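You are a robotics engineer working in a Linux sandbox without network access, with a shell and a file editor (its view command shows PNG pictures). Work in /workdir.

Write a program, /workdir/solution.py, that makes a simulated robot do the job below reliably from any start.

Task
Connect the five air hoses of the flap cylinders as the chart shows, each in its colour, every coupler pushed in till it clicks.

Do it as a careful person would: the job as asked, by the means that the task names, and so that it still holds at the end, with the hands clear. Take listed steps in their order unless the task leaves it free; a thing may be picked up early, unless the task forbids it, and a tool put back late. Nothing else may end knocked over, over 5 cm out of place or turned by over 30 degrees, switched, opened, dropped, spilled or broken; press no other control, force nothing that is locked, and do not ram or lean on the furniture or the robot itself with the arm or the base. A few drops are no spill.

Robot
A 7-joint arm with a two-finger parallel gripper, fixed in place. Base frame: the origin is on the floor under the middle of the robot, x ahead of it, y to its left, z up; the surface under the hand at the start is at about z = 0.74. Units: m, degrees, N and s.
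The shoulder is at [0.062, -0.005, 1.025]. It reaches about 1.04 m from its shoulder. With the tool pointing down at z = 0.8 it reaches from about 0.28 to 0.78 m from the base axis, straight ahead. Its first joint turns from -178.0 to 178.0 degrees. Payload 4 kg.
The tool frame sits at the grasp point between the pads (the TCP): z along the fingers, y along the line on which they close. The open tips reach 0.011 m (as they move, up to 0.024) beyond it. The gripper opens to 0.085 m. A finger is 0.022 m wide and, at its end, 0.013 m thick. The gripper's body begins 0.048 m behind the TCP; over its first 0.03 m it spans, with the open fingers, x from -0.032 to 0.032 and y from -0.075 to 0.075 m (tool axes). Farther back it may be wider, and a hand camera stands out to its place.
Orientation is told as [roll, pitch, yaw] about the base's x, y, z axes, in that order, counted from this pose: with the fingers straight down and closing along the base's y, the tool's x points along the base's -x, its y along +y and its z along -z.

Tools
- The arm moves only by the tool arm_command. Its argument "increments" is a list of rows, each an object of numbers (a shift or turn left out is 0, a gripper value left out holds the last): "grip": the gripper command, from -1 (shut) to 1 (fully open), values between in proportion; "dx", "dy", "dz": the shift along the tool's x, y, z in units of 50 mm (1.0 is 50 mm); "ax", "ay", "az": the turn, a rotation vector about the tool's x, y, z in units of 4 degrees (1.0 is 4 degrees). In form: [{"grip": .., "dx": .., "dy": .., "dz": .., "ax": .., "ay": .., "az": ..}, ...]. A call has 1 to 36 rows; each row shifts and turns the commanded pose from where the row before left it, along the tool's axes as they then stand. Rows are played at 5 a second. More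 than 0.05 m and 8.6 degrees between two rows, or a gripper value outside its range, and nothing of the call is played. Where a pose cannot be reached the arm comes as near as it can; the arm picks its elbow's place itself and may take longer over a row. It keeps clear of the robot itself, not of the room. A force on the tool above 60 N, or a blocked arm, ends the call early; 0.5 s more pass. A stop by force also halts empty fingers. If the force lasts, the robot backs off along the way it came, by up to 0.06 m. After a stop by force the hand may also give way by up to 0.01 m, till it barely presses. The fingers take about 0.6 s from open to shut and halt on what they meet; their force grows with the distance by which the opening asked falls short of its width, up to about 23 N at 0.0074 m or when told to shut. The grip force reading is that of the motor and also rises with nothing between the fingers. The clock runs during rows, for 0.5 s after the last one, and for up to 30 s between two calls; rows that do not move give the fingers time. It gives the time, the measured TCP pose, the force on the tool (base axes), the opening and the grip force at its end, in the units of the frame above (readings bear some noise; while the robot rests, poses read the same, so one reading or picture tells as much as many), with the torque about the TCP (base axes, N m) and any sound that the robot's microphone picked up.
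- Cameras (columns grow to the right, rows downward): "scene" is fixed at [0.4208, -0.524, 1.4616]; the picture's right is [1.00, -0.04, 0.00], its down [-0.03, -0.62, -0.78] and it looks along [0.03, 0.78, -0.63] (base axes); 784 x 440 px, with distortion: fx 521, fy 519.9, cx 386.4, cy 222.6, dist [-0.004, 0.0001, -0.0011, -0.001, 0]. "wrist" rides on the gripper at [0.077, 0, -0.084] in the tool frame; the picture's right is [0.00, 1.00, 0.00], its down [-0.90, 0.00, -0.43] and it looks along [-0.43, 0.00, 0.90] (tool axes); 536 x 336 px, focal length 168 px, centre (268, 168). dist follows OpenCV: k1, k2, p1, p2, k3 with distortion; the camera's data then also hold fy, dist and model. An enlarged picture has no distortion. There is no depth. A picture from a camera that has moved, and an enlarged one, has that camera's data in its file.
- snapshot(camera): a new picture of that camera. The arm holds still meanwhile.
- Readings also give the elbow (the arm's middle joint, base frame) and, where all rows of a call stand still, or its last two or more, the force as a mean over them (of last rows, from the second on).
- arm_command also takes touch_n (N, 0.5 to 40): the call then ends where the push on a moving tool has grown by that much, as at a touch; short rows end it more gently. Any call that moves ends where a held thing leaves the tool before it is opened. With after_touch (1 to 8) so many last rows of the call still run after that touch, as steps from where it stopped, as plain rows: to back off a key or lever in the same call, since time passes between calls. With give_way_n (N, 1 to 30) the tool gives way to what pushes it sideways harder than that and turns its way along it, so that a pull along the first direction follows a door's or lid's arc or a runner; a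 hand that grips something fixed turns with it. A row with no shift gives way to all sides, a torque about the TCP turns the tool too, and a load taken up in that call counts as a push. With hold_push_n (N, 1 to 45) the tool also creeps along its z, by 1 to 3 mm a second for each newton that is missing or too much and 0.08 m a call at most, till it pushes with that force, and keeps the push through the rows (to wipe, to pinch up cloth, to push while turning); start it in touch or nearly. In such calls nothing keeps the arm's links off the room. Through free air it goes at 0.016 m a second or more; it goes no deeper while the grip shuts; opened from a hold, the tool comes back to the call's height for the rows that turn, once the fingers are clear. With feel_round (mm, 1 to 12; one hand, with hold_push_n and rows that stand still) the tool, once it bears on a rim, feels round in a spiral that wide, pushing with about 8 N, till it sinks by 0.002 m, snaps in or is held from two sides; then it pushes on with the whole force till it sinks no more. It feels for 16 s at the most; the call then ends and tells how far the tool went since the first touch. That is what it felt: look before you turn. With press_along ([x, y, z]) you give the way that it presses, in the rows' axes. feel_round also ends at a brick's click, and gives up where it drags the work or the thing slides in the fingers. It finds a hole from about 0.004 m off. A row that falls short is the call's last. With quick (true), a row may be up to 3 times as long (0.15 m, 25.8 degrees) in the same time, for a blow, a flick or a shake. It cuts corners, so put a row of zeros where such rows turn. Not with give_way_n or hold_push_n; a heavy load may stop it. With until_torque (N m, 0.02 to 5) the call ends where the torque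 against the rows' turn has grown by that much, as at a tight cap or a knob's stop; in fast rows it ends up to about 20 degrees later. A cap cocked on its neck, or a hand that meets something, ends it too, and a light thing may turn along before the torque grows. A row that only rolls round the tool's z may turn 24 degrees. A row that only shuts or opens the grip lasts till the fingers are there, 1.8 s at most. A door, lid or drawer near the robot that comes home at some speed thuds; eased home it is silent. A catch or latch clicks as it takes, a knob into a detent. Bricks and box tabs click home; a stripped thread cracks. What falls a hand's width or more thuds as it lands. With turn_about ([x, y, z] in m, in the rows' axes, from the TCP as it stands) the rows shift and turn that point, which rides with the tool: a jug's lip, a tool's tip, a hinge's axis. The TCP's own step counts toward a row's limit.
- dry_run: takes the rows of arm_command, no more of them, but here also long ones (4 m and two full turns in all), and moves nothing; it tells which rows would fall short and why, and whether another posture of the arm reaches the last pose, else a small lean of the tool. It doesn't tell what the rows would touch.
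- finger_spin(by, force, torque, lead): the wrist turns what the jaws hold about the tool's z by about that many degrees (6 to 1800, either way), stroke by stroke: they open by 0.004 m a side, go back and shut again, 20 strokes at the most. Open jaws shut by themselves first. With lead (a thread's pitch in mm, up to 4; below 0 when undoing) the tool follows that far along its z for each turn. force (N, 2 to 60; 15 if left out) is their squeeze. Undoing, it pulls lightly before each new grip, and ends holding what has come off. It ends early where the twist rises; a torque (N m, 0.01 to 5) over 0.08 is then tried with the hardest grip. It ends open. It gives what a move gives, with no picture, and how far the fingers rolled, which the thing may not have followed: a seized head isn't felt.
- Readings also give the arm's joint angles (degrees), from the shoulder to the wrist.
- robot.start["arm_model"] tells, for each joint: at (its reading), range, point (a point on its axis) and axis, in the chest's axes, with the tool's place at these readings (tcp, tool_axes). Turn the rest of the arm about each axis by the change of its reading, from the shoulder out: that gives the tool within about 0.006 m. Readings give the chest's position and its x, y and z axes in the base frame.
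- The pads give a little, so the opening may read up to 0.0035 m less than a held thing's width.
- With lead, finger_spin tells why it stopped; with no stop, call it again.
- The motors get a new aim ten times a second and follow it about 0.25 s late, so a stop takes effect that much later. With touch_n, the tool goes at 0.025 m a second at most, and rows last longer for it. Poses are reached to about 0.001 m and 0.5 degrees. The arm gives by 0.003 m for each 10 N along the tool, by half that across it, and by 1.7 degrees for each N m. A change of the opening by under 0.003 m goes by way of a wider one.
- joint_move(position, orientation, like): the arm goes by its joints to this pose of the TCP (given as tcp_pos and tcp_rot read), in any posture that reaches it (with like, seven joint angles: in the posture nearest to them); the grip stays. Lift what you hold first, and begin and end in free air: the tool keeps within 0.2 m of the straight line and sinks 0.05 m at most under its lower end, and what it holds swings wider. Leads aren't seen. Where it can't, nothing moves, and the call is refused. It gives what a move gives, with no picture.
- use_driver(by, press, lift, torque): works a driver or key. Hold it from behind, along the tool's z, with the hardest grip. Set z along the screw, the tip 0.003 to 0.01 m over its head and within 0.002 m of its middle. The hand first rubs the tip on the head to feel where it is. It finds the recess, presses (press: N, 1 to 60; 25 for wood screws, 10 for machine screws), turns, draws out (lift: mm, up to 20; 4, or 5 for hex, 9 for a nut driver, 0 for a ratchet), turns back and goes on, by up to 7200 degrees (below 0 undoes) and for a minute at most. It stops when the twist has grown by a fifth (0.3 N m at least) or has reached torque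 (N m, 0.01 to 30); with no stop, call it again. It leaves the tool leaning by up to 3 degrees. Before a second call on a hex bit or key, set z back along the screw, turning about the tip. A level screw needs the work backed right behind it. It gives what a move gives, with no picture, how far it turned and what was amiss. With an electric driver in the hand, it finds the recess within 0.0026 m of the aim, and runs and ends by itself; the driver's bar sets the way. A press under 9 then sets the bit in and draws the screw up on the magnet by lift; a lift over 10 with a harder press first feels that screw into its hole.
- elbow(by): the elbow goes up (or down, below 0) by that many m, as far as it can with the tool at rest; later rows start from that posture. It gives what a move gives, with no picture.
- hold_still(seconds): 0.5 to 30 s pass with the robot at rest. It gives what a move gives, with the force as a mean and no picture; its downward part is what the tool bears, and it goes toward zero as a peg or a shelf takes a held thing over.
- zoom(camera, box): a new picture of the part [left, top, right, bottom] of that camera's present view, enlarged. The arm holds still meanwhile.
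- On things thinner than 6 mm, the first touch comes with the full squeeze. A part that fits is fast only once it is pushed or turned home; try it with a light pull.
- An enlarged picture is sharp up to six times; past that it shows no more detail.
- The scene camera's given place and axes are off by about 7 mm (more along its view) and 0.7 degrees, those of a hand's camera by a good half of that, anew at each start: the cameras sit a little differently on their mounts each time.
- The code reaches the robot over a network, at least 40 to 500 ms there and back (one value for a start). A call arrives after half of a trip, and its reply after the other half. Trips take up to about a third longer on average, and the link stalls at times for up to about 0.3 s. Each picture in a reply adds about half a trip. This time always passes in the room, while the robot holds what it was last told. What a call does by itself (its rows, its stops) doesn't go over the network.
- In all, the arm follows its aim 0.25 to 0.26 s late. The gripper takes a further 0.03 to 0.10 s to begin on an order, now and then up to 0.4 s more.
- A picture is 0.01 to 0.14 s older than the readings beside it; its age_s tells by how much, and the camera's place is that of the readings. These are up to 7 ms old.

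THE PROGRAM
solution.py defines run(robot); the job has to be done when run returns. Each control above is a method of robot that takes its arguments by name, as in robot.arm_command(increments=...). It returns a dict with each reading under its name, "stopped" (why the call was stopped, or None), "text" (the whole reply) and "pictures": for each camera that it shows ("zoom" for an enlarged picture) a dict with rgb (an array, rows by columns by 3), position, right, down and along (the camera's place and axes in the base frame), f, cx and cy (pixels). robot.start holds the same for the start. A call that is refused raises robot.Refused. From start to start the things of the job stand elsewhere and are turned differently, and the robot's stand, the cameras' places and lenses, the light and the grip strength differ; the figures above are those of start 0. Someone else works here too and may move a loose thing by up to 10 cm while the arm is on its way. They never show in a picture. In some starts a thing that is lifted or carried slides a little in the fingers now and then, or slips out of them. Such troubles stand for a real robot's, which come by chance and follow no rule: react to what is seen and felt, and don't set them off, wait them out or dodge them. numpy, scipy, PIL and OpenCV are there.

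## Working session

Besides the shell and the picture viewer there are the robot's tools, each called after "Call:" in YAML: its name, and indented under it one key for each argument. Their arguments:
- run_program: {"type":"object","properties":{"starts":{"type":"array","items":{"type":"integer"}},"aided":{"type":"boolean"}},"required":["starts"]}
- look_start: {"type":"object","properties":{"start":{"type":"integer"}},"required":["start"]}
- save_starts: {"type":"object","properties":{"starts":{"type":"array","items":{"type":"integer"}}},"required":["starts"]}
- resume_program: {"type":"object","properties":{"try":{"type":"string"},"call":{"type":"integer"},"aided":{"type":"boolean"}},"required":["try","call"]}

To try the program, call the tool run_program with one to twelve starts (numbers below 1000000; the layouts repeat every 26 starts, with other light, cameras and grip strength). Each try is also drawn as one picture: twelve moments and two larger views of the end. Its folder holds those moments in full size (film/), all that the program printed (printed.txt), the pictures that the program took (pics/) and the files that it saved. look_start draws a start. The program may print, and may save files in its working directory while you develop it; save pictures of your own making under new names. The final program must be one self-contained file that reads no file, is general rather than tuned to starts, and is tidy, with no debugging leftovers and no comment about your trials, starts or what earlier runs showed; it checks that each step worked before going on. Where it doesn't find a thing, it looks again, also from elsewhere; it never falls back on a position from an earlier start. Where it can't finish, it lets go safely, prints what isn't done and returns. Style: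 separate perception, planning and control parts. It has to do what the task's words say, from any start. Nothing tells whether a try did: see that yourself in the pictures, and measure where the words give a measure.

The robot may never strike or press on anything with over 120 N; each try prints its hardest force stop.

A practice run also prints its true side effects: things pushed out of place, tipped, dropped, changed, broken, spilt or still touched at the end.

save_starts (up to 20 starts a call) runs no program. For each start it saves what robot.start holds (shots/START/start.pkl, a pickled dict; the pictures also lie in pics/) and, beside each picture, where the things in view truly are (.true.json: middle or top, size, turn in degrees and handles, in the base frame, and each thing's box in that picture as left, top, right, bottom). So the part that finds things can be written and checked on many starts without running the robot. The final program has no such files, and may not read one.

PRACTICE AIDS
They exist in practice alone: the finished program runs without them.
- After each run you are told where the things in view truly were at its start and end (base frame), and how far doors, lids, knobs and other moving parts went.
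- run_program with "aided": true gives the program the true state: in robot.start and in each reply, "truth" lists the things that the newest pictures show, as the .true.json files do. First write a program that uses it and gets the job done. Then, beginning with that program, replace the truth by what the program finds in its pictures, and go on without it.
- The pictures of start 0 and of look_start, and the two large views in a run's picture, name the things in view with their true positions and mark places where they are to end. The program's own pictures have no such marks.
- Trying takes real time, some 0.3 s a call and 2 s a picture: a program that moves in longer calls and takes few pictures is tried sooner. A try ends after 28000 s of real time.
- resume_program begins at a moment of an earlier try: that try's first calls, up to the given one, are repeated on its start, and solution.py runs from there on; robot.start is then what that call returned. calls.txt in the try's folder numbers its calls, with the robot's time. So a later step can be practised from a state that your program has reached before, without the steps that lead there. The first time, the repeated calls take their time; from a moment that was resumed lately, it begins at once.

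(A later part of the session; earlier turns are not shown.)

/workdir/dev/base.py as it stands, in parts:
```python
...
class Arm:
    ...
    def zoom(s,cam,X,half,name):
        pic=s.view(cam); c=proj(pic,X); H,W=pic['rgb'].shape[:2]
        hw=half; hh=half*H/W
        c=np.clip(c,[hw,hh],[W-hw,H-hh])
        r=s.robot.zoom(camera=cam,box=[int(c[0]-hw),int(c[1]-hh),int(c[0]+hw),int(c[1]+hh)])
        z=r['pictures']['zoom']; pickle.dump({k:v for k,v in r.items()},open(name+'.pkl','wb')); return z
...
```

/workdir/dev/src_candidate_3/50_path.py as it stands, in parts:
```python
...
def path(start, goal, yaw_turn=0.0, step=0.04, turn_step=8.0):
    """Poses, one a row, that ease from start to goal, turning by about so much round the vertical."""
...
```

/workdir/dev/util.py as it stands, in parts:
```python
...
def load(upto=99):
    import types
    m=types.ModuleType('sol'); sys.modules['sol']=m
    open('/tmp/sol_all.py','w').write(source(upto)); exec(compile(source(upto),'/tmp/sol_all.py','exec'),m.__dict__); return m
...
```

View /workdir/dev/a.png

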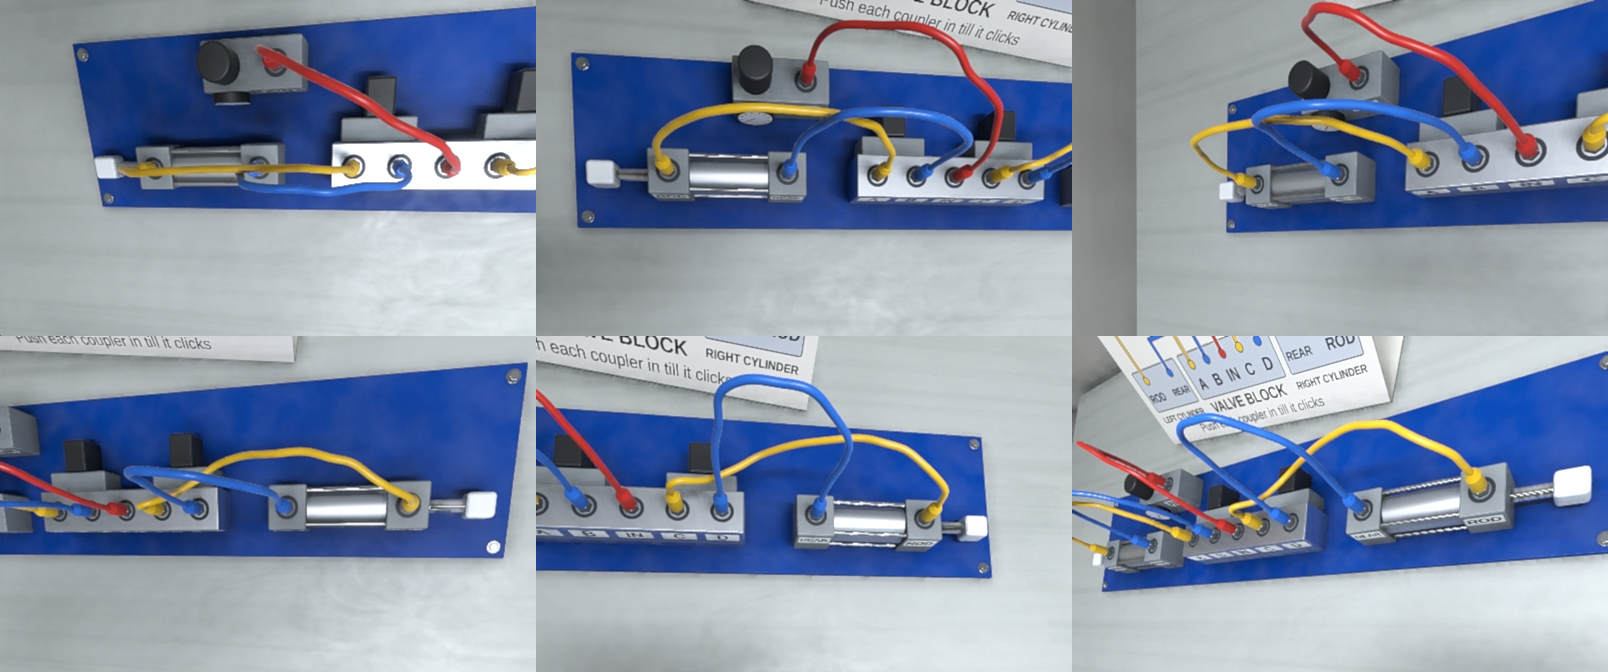

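Call:
run_program:
  starts: [312,313,314,315,316,317,318,319,320,321,322,323]

```text
start 312: the program ran to its end; ended at 700 s after 305 calls; force stops 0; side effects: none; picture: runs/035_start312/film.png
truly, at the start (base frame, m): air hose middle [0.185, 0.451, 0.744]; hose coupler middle [0.052, 0.586, 0.747], turned 49.0 degrees; hose coupler middle [0.311, 0.309, 0.747], turned -139.0 degrees; air hose middle [0.245, 0.457, 0.744]; hose coupler middle [0.106, 0.586, 0.747], turned 54.0 degrees; hose coupler middle [0.379, 0.322, 0.747], turned -138.0 degrees; air hose middle [0.386, 0.419, 0.744]; hose coupler middle [0.24, 0.54, 0.747], turned 53.0 degrees; hose coupler middle [0.529, 0.294, 0.747], turned -134.0 degrees; air hose middle [0.542, 0.119, 0.745]; hose coupler middle [0.452, 0.286, 0.747], turned 29.0 degrees; hose coupler middle [0.616, -0.055, 0.747], turned -158.0 degrees; air hose middle [0.616, 0.084, 0.744]; hose coupler middle [0.474, 0.209, 0.747], turned 53.0 degrees; hose coupler middle [0.747, -0.054, 0.747], turned -143.0 degrees
truly, at the end (base frame, m): air hose middle [0.509, 0.487, 0.894]; hose coupler middle [0.484, 0.576, 0.801], turned 83.0 degrees; hose coupler middle [0.534, 0.392, 0.801], turned -89.0 degrees; air hose middle [0.454, 0.473, 0.899]; hose coupler middle [0.403, 0.523, 0.801], turned 14.0 degrees; hose coupler middle [0.503, 0.423, 0.801], turned 175.0 degrees; air hose middle [0.401, 0.535, 0.889]; hose coupler middle [0.318, 0.608, 0.801], turned -6.0 degrees; hose coupler middle [0.471, 0.454, 0.801], turned -144.0 degrees; air hose middle [0.632, 0.303, 0.901]; hose coupler middle [0.596, 0.33, 0.801], turned 100.0 degrees; hose coupler middle [0.665, 0.262, 0.801], turned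 -124.0 degrees; air hose middle [0.655, 0.269, 0.877]; hose coupler middle [0.565, 0.361, 0.801], turned 66.0 degrees; hose coupler middle [0.749, 0.177, 0.801], turned -96.0 degrees
found the rig from 28 sightings of its ports
the chart shows: red hose from IN to AIR; yellow hose from left ROD to A; yellow hose from C to right ROD; blue hose from left REAR to B; blue hose from D to right REAR
a red coupler clicked into IN
a red coupler clicked into AIR
a yellow coupler clicked into left ROD
a yellow coupler clicked into A
a blue coupler clicked into left REAR
a blue coupler clicked into B
a blue coupler clicked into right REAR
a blue coupler clicked into D
a yellow coupler clicked into right ROD
a yellow coupler clicked into C
done: all five hoses are connected

start 313: the program ran to its end; ended at 735 s after 309 calls; force stops 0; side effects: none; picture: runs/035_start313/film.png
truly, at the start (base frame, m): air hose middle [0.119, 0.478, 0.744]; hose coupler middle [-0.006, 0.621, 0.747], turned 46.0 degrees; hose coupler middle [0.237, 0.33, 0.747], turned -145.0 degrees; air hose middle [0.194, 0.533, 0.744]; hose coupler middle [0.091, 0.691, 0.747], turned -150.0 degrees; hose coupler middle [0.275, 0.362, 0.747], turned -160.0 degrees; air hose middle [0.286, 0.454, 0.746]; hose coupler middle [0.119, 0.537, 0.747], turned -103.0 degrees; hose coupler middle [0.423, 0.327, 0.747], turned 37.0 degrees; air hose middle [0.511, 0.164, 0.744]; hose coupler middle [0.379, 0.3, 0.747], turned 50.0 degrees; hose coupler middle [0.637, 0.022, 0.747], turned -141.0 degrees; air hose middle [0.436, 0.109, 0.744]; hose coupler middle [0.289, 0.229, 0.747], turned 51.0 degrees; hose coupler middle [0.577, -0.018, 0.747], turned -132.0 degrees
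truly, at the end (base frame, m): air hose middle [0.438, 0.487, 0.894]; hose coupler middle [0.464, 0.393, 0.801], turned 122.0 degrees; hose coupler middle [0.413, 0.576, 0.801], turned -122.0 degrees; air hose middle [0.382, 0.479, 0.899]; hose coupler middle [0.332, 0.523, 0.801], turned 63.0 degrees; hose coupler middle [0.432, 0.423, 0.801], turned -108.0 degrees; air hose middle [0.328, 0.534, 0.889]; hose coupler middle [0.248, 0.608, 0.801], turned -63.0 degrees; hose coupler middle [0.4, 0.454, 0.801], turned -82.0 degrees; air hose middle [0.563, 0.306, 0.901]; hose coupler middle [0.525, 0.33, 0.801], turned 58.0 degrees; hose coupler middle [0.594, 0.262, 0.801], turned -84.0 degrees; air hose middle [0.585, 0.27, 0.877]; hose coupler middle [0.494, 0.361, 0.801], turned 76.0 degrees; hose coupler middle [0.678, 0.177, 0.801], turned -89.0 degrees
found the rig from 31 sightings of its ports
the chart shows: red hose from IN to AIR; yellow hose from left ROD to A; yellow hose from C to right ROD; blue hose from left REAR to B; blue hose from D to right REAR
a red coupler clicked into IN
a red coupler clicked into AIR
a yellow coupler clicked into left ROD
a yellow coupler clicked into A
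a blue coupler clicked into B
a blue coupler clicked into left REAR
a blue coupler clicked into right REAR
a blue coupler clicked into D
a yellow coupler clicked into right ROD
a yellow coupler clicked into C
done: all five hoses are connected

start 314: the program ran to its end; ended at 736 s after 321 calls; force stops 0; side effects: none; picture: runs/035_start314/film.png
truly, at the start (base frame, m): air hose middle [0.208, 0.357, 0.744]; hose coupler middle [0.072, 0.489, 0.747], turned 46.0 degrees; hose coupler middle [0.338, 0.218, 0.747], turned -132.0 degrees; air hose middle [0.326, 0.278, 0.744]; hose coupler middle [0.23, 0.441, 0.747], turned 35.0 degrees; hose coupler middle [0.415, 0.11, 0.747], turned -155.0 degrees; air hose middle [0.273, 0.423, 0.744]; hose coupler middle [0.144, 0.562, 0.747], turned 44.0 degrees; hose coupler middle [0.395, 0.277, 0.747], turned -140.0 degrees; air hose middle [0.615, 0.105, 0.744]; hose coupler middle [0.462, 0.217, 0.747], turned 55.0 degrees; hose coupler middle [0.762, -0.014, 0.747], turned -132.0 degrees; air hose middle [0.7, 0.065, 0.744]; hose coupler middle [0.555, 0.188, 0.747], turned 51.0 degrees; hose coupler middle [0.839, -0.064, 0.747], turned -133.0 degrees
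truly, at the end (base frame, m): air hose middle [0.504, 0.417, 0.893]; hose coupler middle [0.534, 0.322, 0.801], turned 124.0 degrees; hose coupler middle [0.484, 0.505, 0.801], turned -46.0 degrees; air hose middle [0.45, 0.404, 0.899]; hose coupler middle [0.403, 0.452, 0.801], turned 105.0 degrees; hose coupler middle [0.503, 0.352, 0.801], turned -115.0 degrees; air hose middle [0.399, 0.463, 0.889]; hose coupler middle [0.318, 0.537, 0.801], turned -26.0 degrees; hose coupler middle [0.471, 0.384, 0.801], turned -127.0 degrees; air hose middle [0.635, 0.228, 0.902]; hose coupler middle [0.596, 0.259, 0.801], turned 13.0 degrees; hose coupler middle [0.665, 0.19, 0.801], turned -150.0 degrees; air hose middle [0.655, 0.198, 0.877]; hose coupler middle [0.565, 0.29, 0.801], turned 78.0 degrees; hose coupler middle [0.749, 0.106, 0.801], turned -110.0 degrees
found the rig from 30 sightings of its ports
the chart shows: red hose from IN to AIR; yellow hose from left ROD to A; yellow hose from C to right ROD; blue hose from left REAR to B; blue hose from D to right REAR
a red coupler clicked into IN
laid a red hose out anew
a red coupler clicked into AIR
a yellow coupler clicked into left ROD
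a yellow coupler clicked into A
a blue coupler clicked into B
a blue coupler clicked into left REAR
a blue coupler clicked into D
a blue coupler clicked into right REAR
a yellow coupler clicked into right ROD
a yellow coupler clicked into C
done: all five hoses are connected

start 315: the program ran to its end; ended at 888 s after 329 calls; force stops 0; side effects: none; picture: runs/035_start315/film.png
truly, at the start (base frame, m): air hose middle [0.289, 0.312, 0.744]; hose coupler middle [0.153, 0.445, 0.747], turned 50.0 degrees; hose coupler middle [0.417, 0.173, 0.747], turned -138.0 degrees; air hose middle [0.358, 0.377, 0.744]; hose coupler middle [0.222, 0.509, 0.747], turned 52.0 degrees; hose coupler middle [0.488, 0.239, 0.747], turned -139.0 degrees; air hose middle [0.366, 0.43, 0.744]; hose coupler middle [0.225, 0.557, 0.747], turned 48.0 degrees; hose coupler middle [0.501, 0.297, 0.747], turned -135.0 degrees; air hose middle [0.72, 0.07, 0.744]; hose coupler middle [0.568, 0.183, 0.747], turned 60.0 degrees; hose coupler middle [0.867, -0.05, 0.747], turned -132.0 degrees; air hose middle [0.686, 0.007, 0.744]; hose coupler middle [0.551, 0.14, 0.747], turned 46.0 degrees; hose coupler middle [0.814, -0.133, 0.747], turned -137.0 degrees
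truly, at the end (base frame, m): air hose middle [0.581, 0.418, 0.894]; hose coupler middle [0.555, 0.505, 0.801], turned 76.0 degrees; hose coupler middle [0.605, 0.322, 0.801], turned -88.0 degrees; air hose middle [0.521, 0.406, 0.899]; hose coupler middle [0.473, 0.452, 0.801], turned 91.0 degrees; hose coupler middle [0.573, 0.353, 0.8], turned -123.0 degrees; air hose middle [0.467, 0.465, 0.889]; hose coupler middle [0.389, 0.537, 0.801], turned 69.0 degrees; hose coupler middle [0.542, 0.384, 0.801], turned -116.0 degrees; air hose middle [0.708, 0.23, 0.902]; hose coupler middle [0.667, 0.26, 0.801], turned 11.0 degrees; hose coupler middle [0.735, 0.191, 0.801], turned -123.0 degrees; air hose middle [0.727, 0.2, 0.877]; hose coupler middle [0.636, 0.29, 0.801], turned 95.0 degrees; hose coupler middle [0.82, 0.106, 0.801], turned -114.0 degrees
found the rig from 32 sightings of its ports
the chart shows: red hose from IN to AIR; yellow hose from left ROD to A; yellow hose from C to right ROD; blue hose from left REAR to B; blue hose from D to right REAR
a red coupler clicked into IN
a red coupler clicked into AIR
a yellow coupler clicked into A
a yellow coupler clicked into left ROD
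a blue coupler clicked into B
a blue coupler clicked into left REAR
a blue coupler clicked into D
a blue coupler clicked into right REAR
a yellow coupler clicked into right ROD
a yellow coupler clicked into C
done: all five hoses are connected

start 316: the program ran to its end; ended at 723 s after 321 calls; force stops 0; side effects: none; picture: runs/035_start316/film.png
truly, at the start (base frame, m): air hose middle [0.149, 0.39, 0.744]; hose coupler middle [0.016, 0.524, 0.747], turned 49.0 degrees; hose coupler middle [0.276, 0.248, 0.747], turned -139.0 degrees; air hose middle [0.16, 0.496, 0.744]; hose coupler middle [0.023, 0.627, 0.747], turned 51.0 degrees; hose coupler middle [0.29, 0.358, 0.747], turned -140.0 degrees; air hose middle [0.326, 0.401, 0.744]; hose coupler middle [0.181, 0.524, 0.747], turned 50.0 degrees; hose coupler middle [0.464, 0.272, 0.747], turned -133.0 degrees; air hose middle [0.571, 0.126, 0.749]; hose coupler middle [0.505, 0.298, 0.753], turned -163.0 degrees; hose coupler middle [0.691, -0.016, 0.747], turned 43.0 degrees; air hose middle [0.502, 0.179, 0.744]; hose coupler middle [0.354, 0.297, 0.747], turned 47.0 degrees; hose coupler middle [0.644, 0.054, 0.747], turned -131.0 degrees
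truly, at the end (base frame, m): air hose middle [0.438, 0.487, 0.893]; hose coupler middle [0.413, 0.576, 0.801], turned 97.0 degrees; hose coupler middle [0.463, 0.392, 0.801], turned -86.0 degrees; air hose middle [0.385, 0.474, 0.899]; hose coupler middle [0.332, 0.523, 0.801], turned -13.0 degrees; hose coupler middle [0.432, 0.423, 0.801], turned 169.0 degrees; air hose middle [0.328, 0.533, 0.889]; hose coupler middle [0.248, 0.608, 0.801], turned -3.0 degrees; hose coupler middle [0.401, 0.454, 0.801], turned -130.0 degrees; air hose middle [0.567, 0.3, 0.901]; hose coupler middle [0.525, 0.33, 0.801], turned -94.0 degrees; hose coupler middle [0.594, 0.262, 0.801], turned 55.0 degrees; air hose middle [0.584, 0.269, 0.876]; hose coupler middle [0.494, 0.361, 0.801], turned 59.0 degrees; hose coupler middle [0.679, 0.177, 0.801], turned -102.0 degrees
found the rig from 29 sightings of its ports
the chart shows: red hose from IN to AIR; yellow hose from C to right ROD; yellow hose from left ROD to A; blue hose from D to right REAR; blue hose from left REAR to B
a red coupler clicked into IN
a red coupler clicked into AIR
a blue coupler clicked into left REAR
a blue coupler clicked into B
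a yellow coupler clicked into left ROD
a yellow coupler clicked into A
a blue coupler clicked into right REAR
a blue coupler clicked into D
a yellow coupler clicked into right ROD
a yellow coupler clicked into C
done: all five hoses are connected

start 317: the program ran to its end; ended at 667 s after 303 calls; force stops 0; side effects: none; picture: runs/035_start317/film.png
truly, at the start (base frame, m): air hose middle [0.232, 0.229, 0.744]; hose coupler middle [0.097, 0.362, 0.747], turned 49.0 degrees; hose coupler middle [0.36, 0.089, 0.747], turned -138.0 degrees; air hose middle [0.225, 0.302, 0.744]; hose coupler middle [0.098, 0.443, 0.747], turned 49.0 degrees; hose coupler middle [0.346, 0.156, 0.747], turned -143.0 degrees; air hose middle [0.266, 0.372, 0.744]; hose coupler middle [0.129, 0.503, 0.747], turned 47.0 degrees; hose coupler middle [0.397, 0.235, 0.747], turned -136.0 degrees; air hose middle [0.589, 0.017, 0.746]; hose coupler middle [0.456, 0.15, 0.747], turned 44.0 degrees; hose coupler middle [0.743, -0.092, 0.747], turned -27.0 degrees; air hose middle [0.658, -0.043, 0.744]; hose coupler middle [0.553, 0.114, 0.747], turned 40.0 degrees; hose coupler middle [0.756, -0.205, 0.747], turned -148.0 degrees
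truly, at the end (base frame, m): air hose middle [0.472, 0.381, 0.894]; hose coupler middle [0.449, 0.47, 0.801], turned 101.0 degrees; hose coupler middle [0.499, 0.286, 0.801], turned -84.0 degrees; air hose middle [0.419, 0.373, 0.899]; hose coupler middle [0.368, 0.417, 0.801], turned 55.0 degrees; hose coupler middle [0.467, 0.317, 0.801], turned -114.0 degrees; air hose middle [0.362, 0.431, 0.889]; hose coupler middle [0.283, 0.502, 0.801], turned 58.0 degrees; hose coupler middle [0.436, 0.349, 0.801], turned -107.0 degrees; air hose middle [0.598, 0.2, 0.901]; hose coupler middle [0.56, 0.224, 0.801], turned 37.0 degrees; hose coupler middle [0.629, 0.156, 0.801], turned -75.0 degrees; air hose middle [0.622, 0.164, 0.877]; hose coupler middle [0.53, 0.255, 0.801], turned 36.0 degrees; hose coupler middle [0.714, 0.071, 0.801], turned -102.0 degrees
found the rig from 31 sightings of its ports
the chart shows: red hose from IN to AIR; yellow hose from C to right ROD; yellow hose from left ROD to A; blue hose from left REAR to B; blue hose from D to right REAR
a red coupler clicked into IN
a red coupler clicked into AIR
a yellow coupler clicked into A
a yellow coupler clicked into left ROD
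a blue coupler clicked into B
a blue coupler clicked into left REAR
a blue coupler clicked into right REAR
a blue coupler clicked into D
a yellow coupler clicked into right ROD
a yellow coupler clicked into C
done: all five hoses are connected

start 318: the program ran to its end; ended at 809 s after 347 calls; force stops 0; side effects: none; picture: runs/035_start318/film.png
truly, at the start (base frame, m): air hose middle [0.217, 0.417, 0.744]; hose coupler middle [0.089, 0.558, 0.747], turned 46.0 degrees; hose coupler middle [0.337, 0.271, 0.747], turned -141.0 degrees; air hose middle [0.333, 0.412, 0.744]; hose coupler middle [0.172, 0.513, 0.747], turned 53.0 degrees; hose coupler middle [0.488, 0.304, 0.747], turned -128.0 degrees; air hose middle [0.282, 0.513, 0.744]; hose coupler middle [0.139, 0.638, 0.747], turned 50.0 degrees; hose coupler middle [0.418, 0.381, 0.747], turned -134.0 degrees; air hose middle [0.577, 0.185, 0.744]; hose coupler middle [0.42, 0.29, 0.747], turned 51.0 degrees; hose coupler middle [0.73, 0.073, 0.747], turned -129.0 degrees; air hose middle [0.588, 0.079, 0.744]; hose coupler middle [0.461, 0.22, 0.747], turned 43.0 degrees; hose coupler middle [0.707, -0.069, 0.747], turned -141.0 degrees
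truly, at the end (base frame, m): air hose middle [0.51, 0.489, 0.895]; hose coupler middle [0.484, 0.576, 0.801], turned 64.0 degrees; hose coupler middle [0.534, 0.393, 0.802], turned -78.0 degrees; air hose middle [0.458, 0.475, 0.899]; hose coupler middle [0.404, 0.523, 0.801], turned 9.0 degrees; hose coupler middle [0.502, 0.423, 0.801], turned -157.0 degrees; air hose middle [0.399, 0.533, 0.889]; hose coupler middle [0.318, 0.608, 0.801], turned 4.0 degrees; hose coupler middle [0.472, 0.455, 0.801], turned -169.0 degrees; air hose middle [0.638, 0.302, 0.901]; hose coupler middle [0.596, 0.33, 0.801], turned 14.0 degrees; hose coupler middle [0.665, 0.261, 0.801], turned -143.0 degrees; air hose middle [0.657, 0.271, 0.878]; hose coupler middle [0.565, 0.361, 0.801], turned 41.0 degrees; hose coupler middle [0.749, 0.177, 0.802], turned -99.0 degrees
found the rig from 30 sightings of its ports
the chart shows: red hose from IN to AIR; yellow hose from C to right ROD; yellow hose from left ROD to A; blue hose from D to right REAR; blue hose from left REAR to B
a red coupler clicked into IN
a red coupler clicked into AIR
a blue coupler clicked into left REAR
a blue coupler clicked into B
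a yellow coupler clicked into left ROD
a yellow coupler clicked into A
a blue coupler clicked into D
a blue coupler clicked into right REAR
a yellow coupler clicked into right ROD
a yellow coupler clicked into C
done: all five hoses are connected

start 319: the program ran to its end; ended at 857 s after 314 calls; force stops 0; side effects: none; picture: runs/035_start319/film.png
truly, at the start (base frame, m): air hose middle [0.275, 0.471, 0.744]; hose coupler middle [0.136, 0.599, 0.747], turned 51.0 degrees; hose coupler middle [0.407, 0.335, 0.747], turned -140.0 degrees; air hose middle [0.319, 0.528, 0.744]; hose coupler middle [0.196, 0.672, 0.747], turned 42.0 degrees; hose coupler middle [0.452, 0.394, 0.747], turned -131.0 degrees; air hose middle [0.351, 0.437, 0.744]; hose coupler middle [0.241, 0.591, 0.747], turned 32.0 degrees; hose coupler middle [0.467, 0.286, 0.747], turned -143.0 degrees; air hose middle [0.737, 0.098, 0.744]; hose coupler middle [0.622, 0.248, 0.747], turned 44.0 degrees; hose coupler middle [0.846, -0.058, 0.747], turned -148.0 degrees; air hose middle [0.596, 0.065, 0.744]; hose coupler middle [0.457, 0.194, 0.747], turned 48.0 degrees; hose coupler middle [0.729, -0.07, 0.747], turned -135.0 degrees
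truly, at the end (base frame, m): air hose middle [0.581, 0.49, 0.893]; hose coupler middle [0.605, 0.393, 0.801], turned 114.0 degrees; hose coupler middle [0.555, 0.576, 0.801], turned -54.0 degrees; air hose middle [0.524, 0.473, 0.899]; hose coupler middle [0.474, 0.523, 0.801], turned 14.0 degrees; hose coupler middle [0.573, 0.423, 0.801], turned -167.0 degrees; air hose middle [0.467, 0.537, 0.889]; hose coupler middle [0.389, 0.608, 0.801], turned 94.0 degrees; hose coupler middle [0.542, 0.455, 0.801], turned -108.0 degrees; air hose middle [0.707, 0.302, 0.901]; hose coupler middle [0.667, 0.33, 0.801], turned 13.0 degrees; hose coupler middle [0.735, 0.261, 0.801], turned -124.0 degrees; air hose middle [0.73, 0.269, 0.877]; hose coupler middle [0.636, 0.361, 0.801], turned 29.0 degrees; hose coupler middle [0.82, 0.177, 0.801], turned -170.0 degrees
found the rig from 29 sightings of its ports
the chart shows: red hose from IN to AIR; yellow hose from C to right ROD; yellow hose from left ROD to A; blue hose from D to right REAR; blue hose from left REAR to B
a red coupler clicked into IN
a red coupler clicked into AIR
a yellow coupler clicked into A
a yellow coupler clicked into left ROD
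a blue coupler clicked into left REAR
a blue coupler clicked into B
a blue coupler clicked into D
a blue coupler clicked into right REAR
a yellow coupler clicked into C
a yellow coupler clicked into right ROD
done: all five hoses are connected

start 320: the program ran to its end; ended at 745 s after 323 calls; force stops 0; side effects: none; picture: runs/035_start320/film.png
truly, at the start (base frame, m): air hose middle [0.283, 0.249, 0.744]; hose coupler middle [0.153, 0.387, 0.747], turned 47.0 degrees; hose coupler middle [0.406, 0.105, 0.747], turned -140.0 degrees; air hose middle [0.33, 0.418, 0.744]; hose coupler middle [0.195, 0.55, 0.747], turned 52.0 degrees; hose coupler middle [0.459, 0.278, 0.747], turned -140.0 degrees; air hose middle [0.346, 0.284, 0.744]; hose coupler middle [0.239, 0.44, 0.747], turned 35.0 degrees; hose coupler middle [0.446, 0.122, 0.747], turned -148.0 degrees; air hose middle [0.705, 0.042, 0.744]; hose coupler middle [0.567, 0.173, 0.747], turned 53.0 degrees; hose coupler middle [0.836, -0.094, 0.747], turned -139.0 degrees; air hose middle [0.682, -0.074, 0.744]; hose coupler middle [0.514, 0.014, 0.747], turned 63.0 degrees; hose coupler middle [0.846, -0.17, 0.747], turned -120.0 degrees
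truly, at the end (base frame, m): air hose middle [0.578, 0.345, 0.893]; hose coupler middle [0.555, 0.434, 0.801], turned 102.0 degrees; hose coupler middle [0.605, 0.251, 0.801], turned -85.0 degrees; air hose middle [0.524, 0.337, 0.899]; hose coupler middle [0.474, 0.382, 0.801], turned 75.0 degrees; hose coupler middle [0.574, 0.282, 0.801], turned -127.0 degrees; air hose middle [0.471, 0.393, 0.889]; hose coupler middle [0.389, 0.467, 0.801], turned -23.0 degrees; hose coupler middle [0.542, 0.313, 0.801], turned -135.0 degrees; air hose middle [0.707, 0.167, 0.9]; hose coupler middle [0.666, 0.189, 0.801], turned 35.0 degrees; hose coupler middle [0.736, 0.12, 0.801], turned -99.0 degrees; air hose middle [0.727, 0.129, 0.876]; hose coupler middle [0.636, 0.22, 0.801], turned 96.0 degrees; hose coupler middle [0.82, 0.036, 0.801], turned -119.0 degrees
found the rig from 30 sightings of its ports
the chart shows: red hose from IN to AIR; yellow hose from left ROD to A; yellow hose from C to right ROD; blue hose from left REAR to B; blue hose from D to right REAR
a red coupler clicked into IN
a red coupler clicked into AIR
a yellow coupler clicked into left ROD
a yellow coupler clicked into A
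a blue coupler clicked into B
a blue coupler clicked into left REAR
a blue coupler clicked into right REAR
a blue coupler clicked into D
laid a yellow hose out anew
a yellow coupler clicked into right ROD
a yellow coupler clicked into C
done: all five hoses are connected

start 321: the program ran to its end; ended at 729 s after 307 calls; force stops 0; side effects: none; picture: runs/035_start321/film.png
truly, at the start (base frame, m): air hose middle [0.266, 0.353, 0.744]; hose coupler middle [0.124, 0.479, 0.747], turned 52.0 degrees; hose coupler middle [0.402, 0.22, 0.747], turned -135.0 degrees; air hose middle [0.37, 0.44, 0.744]; hose coupler middle [0.254, 0.586, 0.747], turned -143.0 degrees; hose coupler middle [0.443, 0.268, 0.747], turned 162.0 degrees; air hose middle [0.315, 0.401, 0.746]; hose coupler middle [0.164, 0.514, 0.747], turned -124.0 degrees; hose coupler middle [0.479, 0.304, 0.747], turned 56.0 degrees; air hose middle [0.635, 0.045, 0.744]; hose coupler middle [0.547, 0.213, 0.747], turned -157.0 degrees; hose coupler middle [0.726, -0.121, 0.747], turned -149.0 degrees; air hose middle [0.683, 0.068, 0.748]; hose coupler middle [0.504, 0.117, 0.747], turned 81.0 degrees; hose coupler middle [0.833, -0.04, 0.747], turned -135.0 degrees
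truly, at the end (base frame, m): air hose middle [0.579, 0.417, 0.893]; hose coupler middle [0.555, 0.505, 0.801], turned 101.0 degrees; hose coupler middle [0.605, 0.322, 0.801], turned -83.0 degrees; air hose middle [0.524, 0.406, 0.899]; hose coupler middle [0.474, 0.453, 0.801], turned 57.0 degrees; hose coupler middle [0.573, 0.353, 0.801], turned -125.0 degrees; air hose middle [0.468, 0.462, 0.888]; hose coupler middle [0.389, 0.537, 0.801], turned -70.0 degrees; hose coupler middle [0.542, 0.384, 0.801], turned 53.0 degrees; air hose middle [0.696, 0.226, 0.901]; hose coupler middle [0.667, 0.259, 0.801], turned 88.0 degrees; hose coupler middle [0.735, 0.191, 0.801], turned -116.0 degrees; air hose middle [0.729, 0.201, 0.875]; hose coupler middle [0.636, 0.29, 0.801], turned -161.0 degrees; hose coupler middle [0.82, 0.106, 0.801], turned -164.0 degrees
found the rig from 26 sightings of its ports
the chart shows: red hose from IN to AIR; yellow hose from left ROD to A; yellow hose from C to right ROD; blue hose from left REAR to B; blue hose from D to right REAR
a red coupler clicked into IN
a red coupler clicked into AIR
a yellow coupler clicked into A
a yellow coupler clicked into left ROD
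a blue coupler clicked into B
a blue coupler clicked into left REAR
a yellow coupler clicked into right ROD
a yellow coupler clicked into C
a blue coupler clicked into right REAR
a blue coupler clicked into D
done: all five hoses are connected

start 322: the program ran to its end; ended at 704 s after 309 calls; force stops 0; side effects: none; picture: runs/035_start322/film.png
truly, at the start (base frame, m): air hose middle [0.269, 0.353, 0.744]; hose coupler middle [0.134, 0.486, 0.747], turned 49.0 degrees; hose coupler middle [0.396, 0.213, 0.747], turned -138.0 degrees; air hose middle [0.238, 0.446, 0.744]; hose coupler middle [0.097, 0.572, 0.747], turned 54.0 degrees; hose coupler middle [0.373, 0.312, 0.747], turned -137.0 degrees; air hose middle [0.291, 0.476, 0.744]; hose coupler middle [0.159, 0.612, 0.747], turned 45.0 degrees; hose coupler middle [0.417, 0.334, 0.747], turned -138.0 degrees; air hose middle [0.617, 0.14, 0.744]; hose coupler middle [0.487, 0.278, 0.747], turned 50.0 degrees; hose coupler middle [0.74, -0.005, 0.747], turned -142.0 degrees; air hose middle [0.563, 0.107, 0.744]; hose coupler middle [0.428, 0.24, 0.747], turned 46.0 degrees; hose coupler middle [0.692, -0.032, 0.747], turned -137.0 degrees
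truly, at the end (base frame, m): air hose middle [0.507, 0.487, 0.893]; hose coupler middle [0.484, 0.576, 0.801], turned 103.0 degrees; hose coupler middle [0.534, 0.392, 0.8], turned -88.0 degrees; air hose middle [0.454, 0.472, 0.899]; hose coupler middle [0.403, 0.523, 0.801], turned 17.0 degrees; hose coupler middle [0.503, 0.423, 0.801], turned 158.0 degrees; air hose middle [0.401, 0.534, 0.889]; hose coupler middle [0.319, 0.608, 0.801], turned -13.0 degrees; hose coupler middle [0.471, 0.454, 0.801], turned -144.0 degrees; air hose middle [0.636, 0.299, 0.901]; hose coupler middle [0.596, 0.33, 0.801], turned 19.0 degrees; hose coupler middle [0.664, 0.261, 0.801], turned -162.0 degrees; air hose middle [0.655, 0.269, 0.877]; hose coupler middle [0.565, 0.361, 0.801], turned 72.0 degrees; hose coupler middle [0.749, 0.177, 0.801], turned -98.0 degrees
found the rig from 30 sightings of its ports
the chart shows: red hose from IN to AIR; yellow hose from left ROD to A; yellow hose from C to right ROD; blue hose from left REAR to B; blue hose from D to right REAR
a red coupler clicked into IN
a red coupler clicked into AIR
a yellow coupler clicked into left ROD
a yellow coupler clicked into A
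a blue coupler clicked into left REAR
a blue coupler clicked into B
a blue coupler clicked into D
a blue coupler clicked into right REAR
a yellow coupler clicked into right ROD
a yellow coupler clicked into C
done: all five hoses are connected

start 323: the program ran to its end; ended at 772 s after 309 calls; force stops 0; side effects: none; picture: runs/035_start323/film.png
truly, at the start (base frame, m): air hose middle [0.249, 0.382, 0.744]; hose coupler middle [0.118, 0.519, 0.747], turned 48.0 degrees; hose coupler middle [0.373, 0.239, 0.747], turned -140.0 degrees; air hose middle [0.286, 0.418, 0.744]; hose coupler middle [0.146, 0.546, 0.747], turned 54.0 degrees; hose coupler middle [0.419, 0.283, 0.747], turned -138.0 degrees; air hose middle [0.307, 0.459, 0.744]; hose coupler middle [0.166, 0.586, 0.747], turned 48.0 degrees; hose coupler middle [0.442, 0.326, 0.747], turned -135.0 degrees; air hose middle [0.636, 0.153, 0.744]; hose coupler middle [0.491, 0.275, 0.747], turned 56.0 degrees; hose coupler middle [0.774, 0.023, 0.747], turned -136.0 degrees; air hose middle [0.634, 0.025, 0.744]; hose coupler middle [0.479, 0.134, 0.747], turned 55.0 degrees; hose coupler middle [0.783, -0.093, 0.747], turned -128.0 degrees
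truly, at the end (base frame, m): air hose middle [0.544, 0.452, 0.893]; hose coupler middle [0.52, 0.541, 0.801], turned 96.0 degrees; hose coupler middle [0.569, 0.357, 0.801], turned -88.0 degrees; air hose middle [0.49, 0.438, 0.899]; hose coupler middle [0.439, 0.488, 0.801], turned 12.0 degrees; hose coupler middle [0.538, 0.388, 0.801], turned 179.0 degrees; air hose middle [0.436, 0.499, 0.889]; hose coupler middle [0.354, 0.573, 0.801], turned 5.0 degrees; hose coupler middle [0.507, 0.419, 0.801], turned -158.0 degrees; air hose middle [0.673, 0.265, 0.901]; hose coupler middle [0.632, 0.295, 0.801], turned 19.0 degrees; hose coupler middle [0.7, 0.226, 0.801], turned -148.0 degrees; air hose middle [0.691, 0.235, 0.876]; hose coupler middle [0.6, 0.326, 0.801], turned 113.0 degrees; hose coupler middle [0.785, 0.142, 0.801], turned -106.0 degrees
found the rig from 30 sightings of its ports
the chart shows: red hose from IN to AIR; yellow hose from left ROD to A; yellow hose from C to right ROD; blue hose from left REAR to B; blue hose from D to right REAR
a red coupler clicked into IN
a red coupler clicked into AIR
a yellow coupler clicked into left ROD
a yellow coupler clicked into A
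a blue coupler clicked into left REAR
a blue coupler clicked into B
a blue coupler clicked into D
a blue coupler clicked into right REAR
a yellow coupler clicked into right ROD
a yellow coupler clicked into C
done: all five hoses are connected
```

```bash
cd /workdir && for r in 034_start303 034_start306 034_start310; do echo == $r; cat runs/$r/printed.txt | head -20 | tail -14; head -3 runs/$r/calls.txt; ls runs/$r/pics | wc -l; done; cat runs/034_start303/pics/$(ls runs/034_start303/pics | grep json | sed -n 40p); cat dev/mont.py
```

```text
== 034_start303
the chart shows: red hose from IN to AIR; yellow hose from C to right ROD; yellow hose from left ROD to A; blue hose from D to right REAR; blue hose from left REAR to B
a red coupler clicked into IN
a red coupler clicked into AIR
a yellow coupler clicked into A
a yellow coupler clicked into left ROD
laid a blue hose out anew
the coupler didn't go into left REAR
a blue coupler clicked into left REAR
a blue coupler clicked into B
a blue coupler clicked into D
a blue coupler clicked into right REAR
a yellow coupler clicked into right ROD
a yellow coupler clicked into C
done: all five hoses are connected
1 1.5 s arm_command
2 6.3 s joint_move
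3 6.6 s zoom
190
== 034_start306
the chart shows: red hose from IN to AIR; yellow hose from C to right ROD; yellow hose from left ROD to A; blue hose from D to right REAR; blue hose from left REAR to B
a red coupler clicked into IN
a red coupler clicked into AIR
a yellow coupler clicked into left ROD
laid a yellow hose out anew
a yellow coupler clicked into A
a blue coupler clicked into B
a blue coupler clicked into left REAR
the coupler didn't go into D
a yellow coupler clicked into right ROD
a yellow coupler clicked into C
a blue coupler clicked into right REAR
a blue coupler clicked into D
done: all five hoses are connected
1 19.0 s joint_move
2 19.2 s zoom
3 23.4 s joint_move
194
== 034_start310
a red coupler clicked into IN
a red coupler clicked into AIR
a yellow coupler clicked into A
a yellow coupler clicked into left ROD
the coupler didn't go into B
laid a blue hose out anew
a blue coupler clicked into left REAR
a blue coupler clicked into B
laid a blue hose out anew
a yellow coupler clicked into C
a yellow coupler clicked into right ROD
a blue coupler clicked into D
a blue coupler clicked into right REAR
done: all five hoses are connected
1 4.9 s joint_move
2 5.1 s zoom
3 9.0 s joint_move
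194
{"position": [0.4853, 0.3, 1.1933], "right": [0.847, -0.449, -0.2846], "down": [-0.2816, -0.833, 0.4762], "along": [-0.4508, -0.3233, -0.832], "f": 285.3, "cx": 269.7, "cy": 264.7, "age_s": 0.091}import sys, cv2, numpy as np
def mont(ims, cols, out, scale=1):
    h=max(i.shape[0] for i in ims); w=max(i.shape[1] for i in ims)
    rows=(len(ims)+cols-1)//cols
    M=np.zeros((rows*h,cols*w,3),np.uint8)
    for k,i in enumerate(ims):
        M[k//cols*h:k//cols*h+i.shape[0],k%cols*w:k%cols*w+i.shape[1]]=i
    if scale!=1: M=cv2.resize(M,None,fx=scale,fy=scale,interpolation=cv2.INTER_CUBIC if scale>1 else cv2.INTER_AREA)
    cv2.imwrite(out,M)
if __name__=='__main__':
    out=sys.argv[1]; cols=int(sys.argv[2]); sc=float(sys.argv[3])
    mont([cv2.imread(f) for f in sys.argv[4:]],cols,out,sc)
```

```bash
cd /workdir && cat > dev/zl.py <<'E'
import sys,glob,json,os
run=sys.argv[1]
out=[]
for f in sorted(glob.glob(f'/workdir/runs/{run}/pics/*zoom.json')):
    j=json.load(open(f))
    n=os.path.basename(f)[:3]
    out.append(f"{n}:{j['f']/168:.1f}" + (f"@{j['position'][2]:.2f}" if j['f']>560 else ''))
print(' '.join(out))
E
for r in 034_start303 034_start306 034_start310; do echo == $r; python3 dev/zl.py $r; done
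```

```text
== 034_start303
004:2.0 006:2.0 009:2.0 012:2.0 014:2.0 017:2.0 020:1.6 023:1.7 026:1.7 028:1.7 035:3.5@0.96 037:4.0@0.92 046:4.6@1.00 050:4.6@0.86 061:1.7 064:1.7 066:1.7 072:3.5@0.95 074:4.0@0.90 080:4.6@0.95 084:4.6@0.85 095:1.7 097:1.7 100:1.7 106:3.5@0.97 108:4.0@0.92 117:4.6@0.99 121:4.6@0.85 130:1.7 133:1.7 135:1.7 141:3.5@0.96 143:4.0@0.91 151:4.6@0.96 154:4.6@0.84 164:1.7 167:1.7 169:1.7 185:1.7 187:1.7 190:1.7 195:3.5@0.96 197:4.0@0.92 203:4.6@0.98 206:4.6@0.86 213:1.7 216:1.7 218:1.7 223:3.5@0.96 225:4.0@0.92 231:4.6@0.99 234:4.6@0.86 243:1.7 245:1.7 247:1.7 253:3.5@0.95 255:4.0@0.88 261:4.6@0.93 264:4.6@0.83 272:1.7 274:1.7 276:1.7 281:3.5@0.97 283:4.0@0.92 289:4.6@0.99 292:4.6@0.85 300:1.7 303:1.7 305:1.7 310:3.5@0.88 312:4.0@0.87 318:4.6@0.93 322:4.6@0.85 332:1.7 334:1.7 336:1.7 342:3.5@0.97 344:4.0@0.92 349:4.6@0.99 352:4.6@0.85 361:1.7 363:1.7 365:1.7 370:3.5@0.97 372:4.0@0.89 381:4.6@0.93 384:4.6@0.84 394:2.4 396:2.4 398:2.4 401:2.4 403:2.4 405:2.4
== 034_start306
003:2.0 005:2.0 008:2.0 011:2.0 013:2.0 016:2.0 019:1.6 022:1.7 025:1.7 027:1.7 033:3.5@0.97 036:4.0@0.92 043:4.6@0.98 047:4.6@0.85 060:1.7 062:1.7 065:1.7 071:3.5@0.95 073:4.0@0.89 080:4.6@0.95 084:4.6@0.85 094:1.7 096:1.7 099:1.7 105:3.5@0.97 107:4.0@0.92 115:4.6@0.99 118:4.6@0.85 127:1.7 129:1.7 131:1.7 148:1.7 151:1.7 153:1.7 159:3.5@0.96 161:4.0@0.91 167:4.6@0.96 171:4.6@0.85 182:1.7 184:1.7 186:1.7 192:3.5@0.97 194:4.0@0.92 199:4.6@0.99 202:4.6@0.83 211:1.7 214:1.7 216:1.7 221:3.5@0.96 223:4.0@0.90 232:4.6@0.96 235:4.6@0.85 246:1.7 248:1.7 250:1.7 256:3.5@0.97 258:4.0@0.92 264:4.6@0.99 267:4.6@0.85 274:4.6@0.82 288:4.6@0.85 295:1.7 297:1.7 299:1.7 305:3.5@0.97 307:4.0@0.92 313:4.6@0.99 316:4.6@0.85 324:1.7 326:1.7 328:1.7 333:3.5@0.96 335:4.0@0.89 340:4.6@0.95 344:4.6@0.85 354:1.7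 357:1.7 359:1.7 364:3.5@0.95 366:4.0@0.92 371:4.6@0.99 374:4.6@0.82 384:1.7 386:1.7 388:1.7 393:3.5@0.95 396:4.0@0.87 402:4.6@0.93 405:4.6@0.85 413:2.4 415:2.4 418:2.4 420:2.4 422:2.4 424:2.4
== 034_start310
002:2.0 005:2.0 008:2.0 011:2.0 013:2.0 016:2.0 019:1.6 022:1.7 025:1.7 027:1.7 033:3.5@0.97 036:4.0@0.92 042:4.6@0.99 046:4.6@0.85 057:1.7 061:1.7 063:1.7 069:3.5@0.95 071:4.0@0.89 077:4.6@0.95 081:4.6@0.85 091:1.7 093:1.7 096:1.7 102:3.5@0.97 104:4.0@0.92 110:4.6@0.99 113:4.6@0.83 123:1.7 125:1.7 127:1.7 133:3.5@0.95 135:4.0@0.91 141:4.6@0.95 144:4.6@0.83 155:1.7 158:1.7 160:1.7 166:3.5@0.97 168:4.0@0.92 173:4.6@0.99 180:1.7 182:1.7 185:1.7 201:1.7 203:1.7 205:1.7 211:3.5@0.96 213:4.0@0.92 219:4.6@0.98 222:4.6@0.86 234:1.7 236:1.7 238:1.7 244:3.5@0.96 246:4.0@0.89 252:4.6@0.94 255:4.6@0.85 266:1.7 268:1.7 270:1.7 289:1.7 291:1.7 293:1.7 299:3.5@0.97 301:4.0@0.91 307:4.6@0.99 310:4.6@0.86 322:1.7 324:1.7 326:1.7 331:3.5@0.93 333:4.0@0.89 338:4.6@0.96 342:4.6@0.84 352:1.7 354:1.7 356:1.7 362:3.5@0.97 364:4.0@0.92 369:4.6@0.99 372:4.6@0.85 384:1.7 386:1.7 388:1.7 393:3.5@0.91 395:4.0@0.88 401:4.6@0.95 404:4.6@0.85 414:2.4 416:2.4 418:2.4 420:2.4 422:2.4 424:2.4
```

```bash
cd /workdir && P=runs/034_start303/pics; Q=runs/034_start306/pics; R=runs/034_start310/pics; python3 dev/mont.py dev/a.png 4 0.75 $P/190_zoom.png $P/203_zoom.png $P/206_zoom.png $P/213_zoom.png $Q/267_zoom.png $Q/274_zoom.png $Q/288_zoom.png $Q/295_zoom.png $R/160_zoom.png $R/168_zoom.png $R/173_zoom.png $R/180_zoom.png; ls $P | grep png | awk -F_ '$1>=200 && $1<=214' | tr '\n' ' '; echo; sed -n '168,190p' runs/034_start303/calls.txt | tr '\n' ';'
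```

```text
203_zoom.png 206_zoom.png 213_zoom.png 
168 413.4 s arm_command;169 413.7 s zoom;170 414.1 s dry_run;171 420.4 s arm_command;172 420.8 s zoom;173 431.7 s arm_command;174 437.1 s arm_command;175 438.2 s arm_command;176 442.0 s arm_command;177 448.9 s joint_move;178 449.1 s zoom;179 455.3 s joint_move;180 455.7 s zoom;181 459.9 s joint_move;182 460.1 s zoom;183 470.7 s joint_move;184 470.9 s dry_run;185 471.8 s arm_command;186 475.4 s arm_command;187 475.6 s zoom;188 477.7 s arm_command;189 478.0 s zoom;190 479.9 s arm_command;
```

View /workdir/dev/a.png

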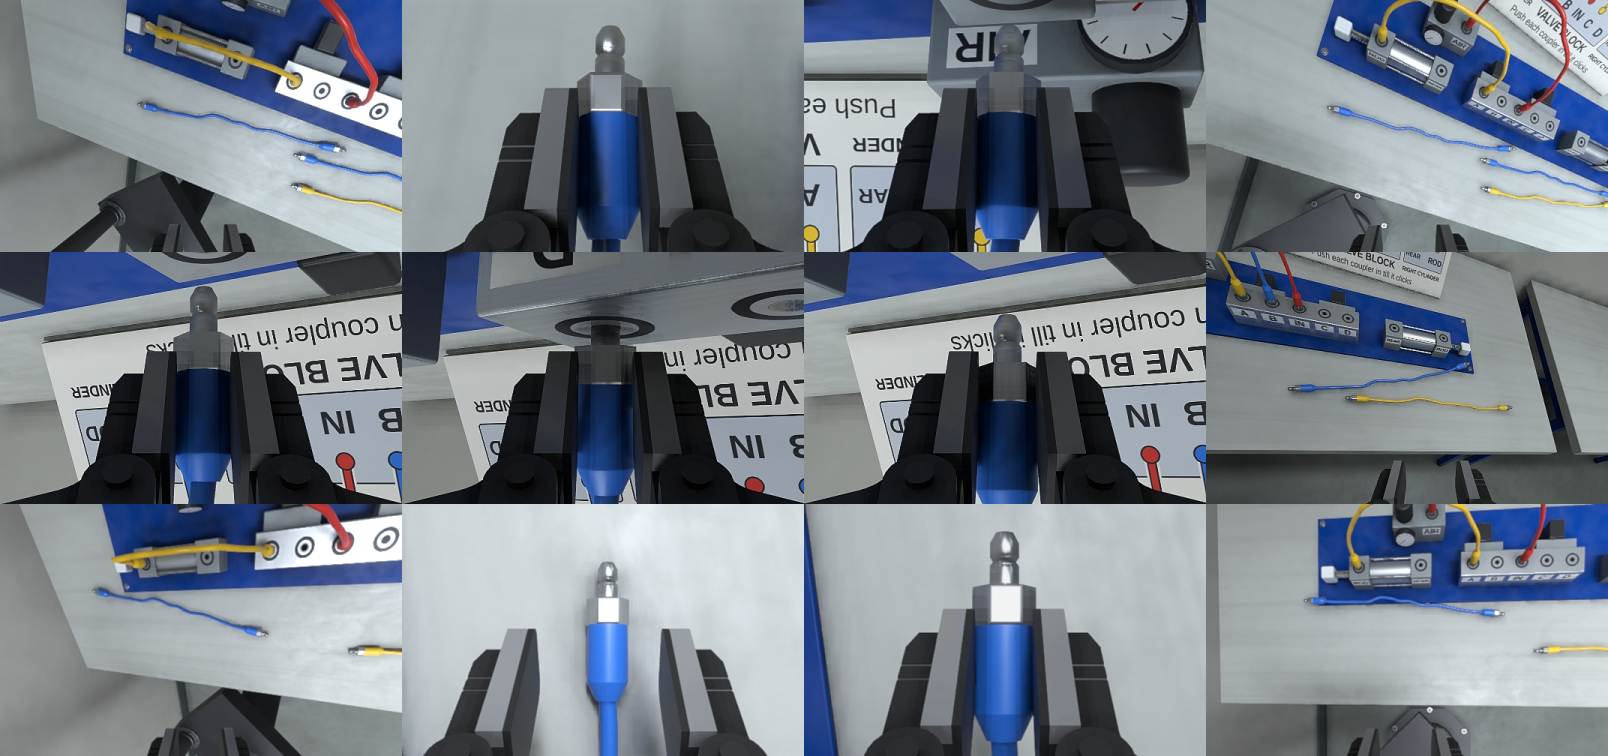

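```bash
cd /workdir && python3 - <<'E'
import re,glob,os
for run,pic in (('034_start310',173),('034_start306',267)):
    zs=sorted(int(os.path.basename(f)[:3]) for f in glob.glob(f'runs/{run}/pics/*zoom.json'))
    k=zs.index(pic)
    calls=[l.split() for l in open(f'runs/{run}/calls.txt')]
    zi=[i for i,c in enumerate(calls) if c[-1]=='zoom'][k]
    print(run,'; '.join(' '.join(c) for c in calls[zi-1:zi+(10 if pic==173 else 28)]))
E
ls runs/034_start310/pics | grep png | awk -F_ '$1>=170 && $1<=181' | tr '\n' ' '
```

```text
034_start310 142 351.2 s arm_command; 143 351.4 s zoom; 144 351.8 s dry_run; 145 355.4 s arm_command; 146 356.6 s arm_command; 147 359.3 s arm_command; 148 364.9 s joint_move; 149 365.1 s zoom; 150 371.4 s joint_move; 151 371.6 s zoom; 152 375.8 s joint_move
034_start306 229 543.1 s arm_command; 230 543.3 s zoom; 231 544.8 s arm_command; 232 545.8 s arm_command; 233 548.2 s arm_command; 234 550.8 s arm_command; 235 552.0 s arm_command; 236 553.3 s arm_command; 237 553.4 s zoom; 238 555.4 s arm_command; 239 557.4 s arm_command; 240 559.0 s arm_command; 241 560.2 s arm_command; 242 562.7 s arm_command; 243 564.1 s arm_command; 244 565.3 s arm_command; 245 566.5 s arm_command; 246 568.9 s arm_command; 247 570.3 s arm_command; 248 571.3 s arm_command; 249 573.5 s arm_command; 250 573.6 s zoom; 251 581.5 s arm_command; 252 586.7 s arm_command; 253 587.7 s arm_command; 254 591.3 s arm_command; 255 595.6 s joint_move; 256 595.8 s zoom; 257 599.6 s joint_move
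173_zoom.png 180_zoom.png 
```

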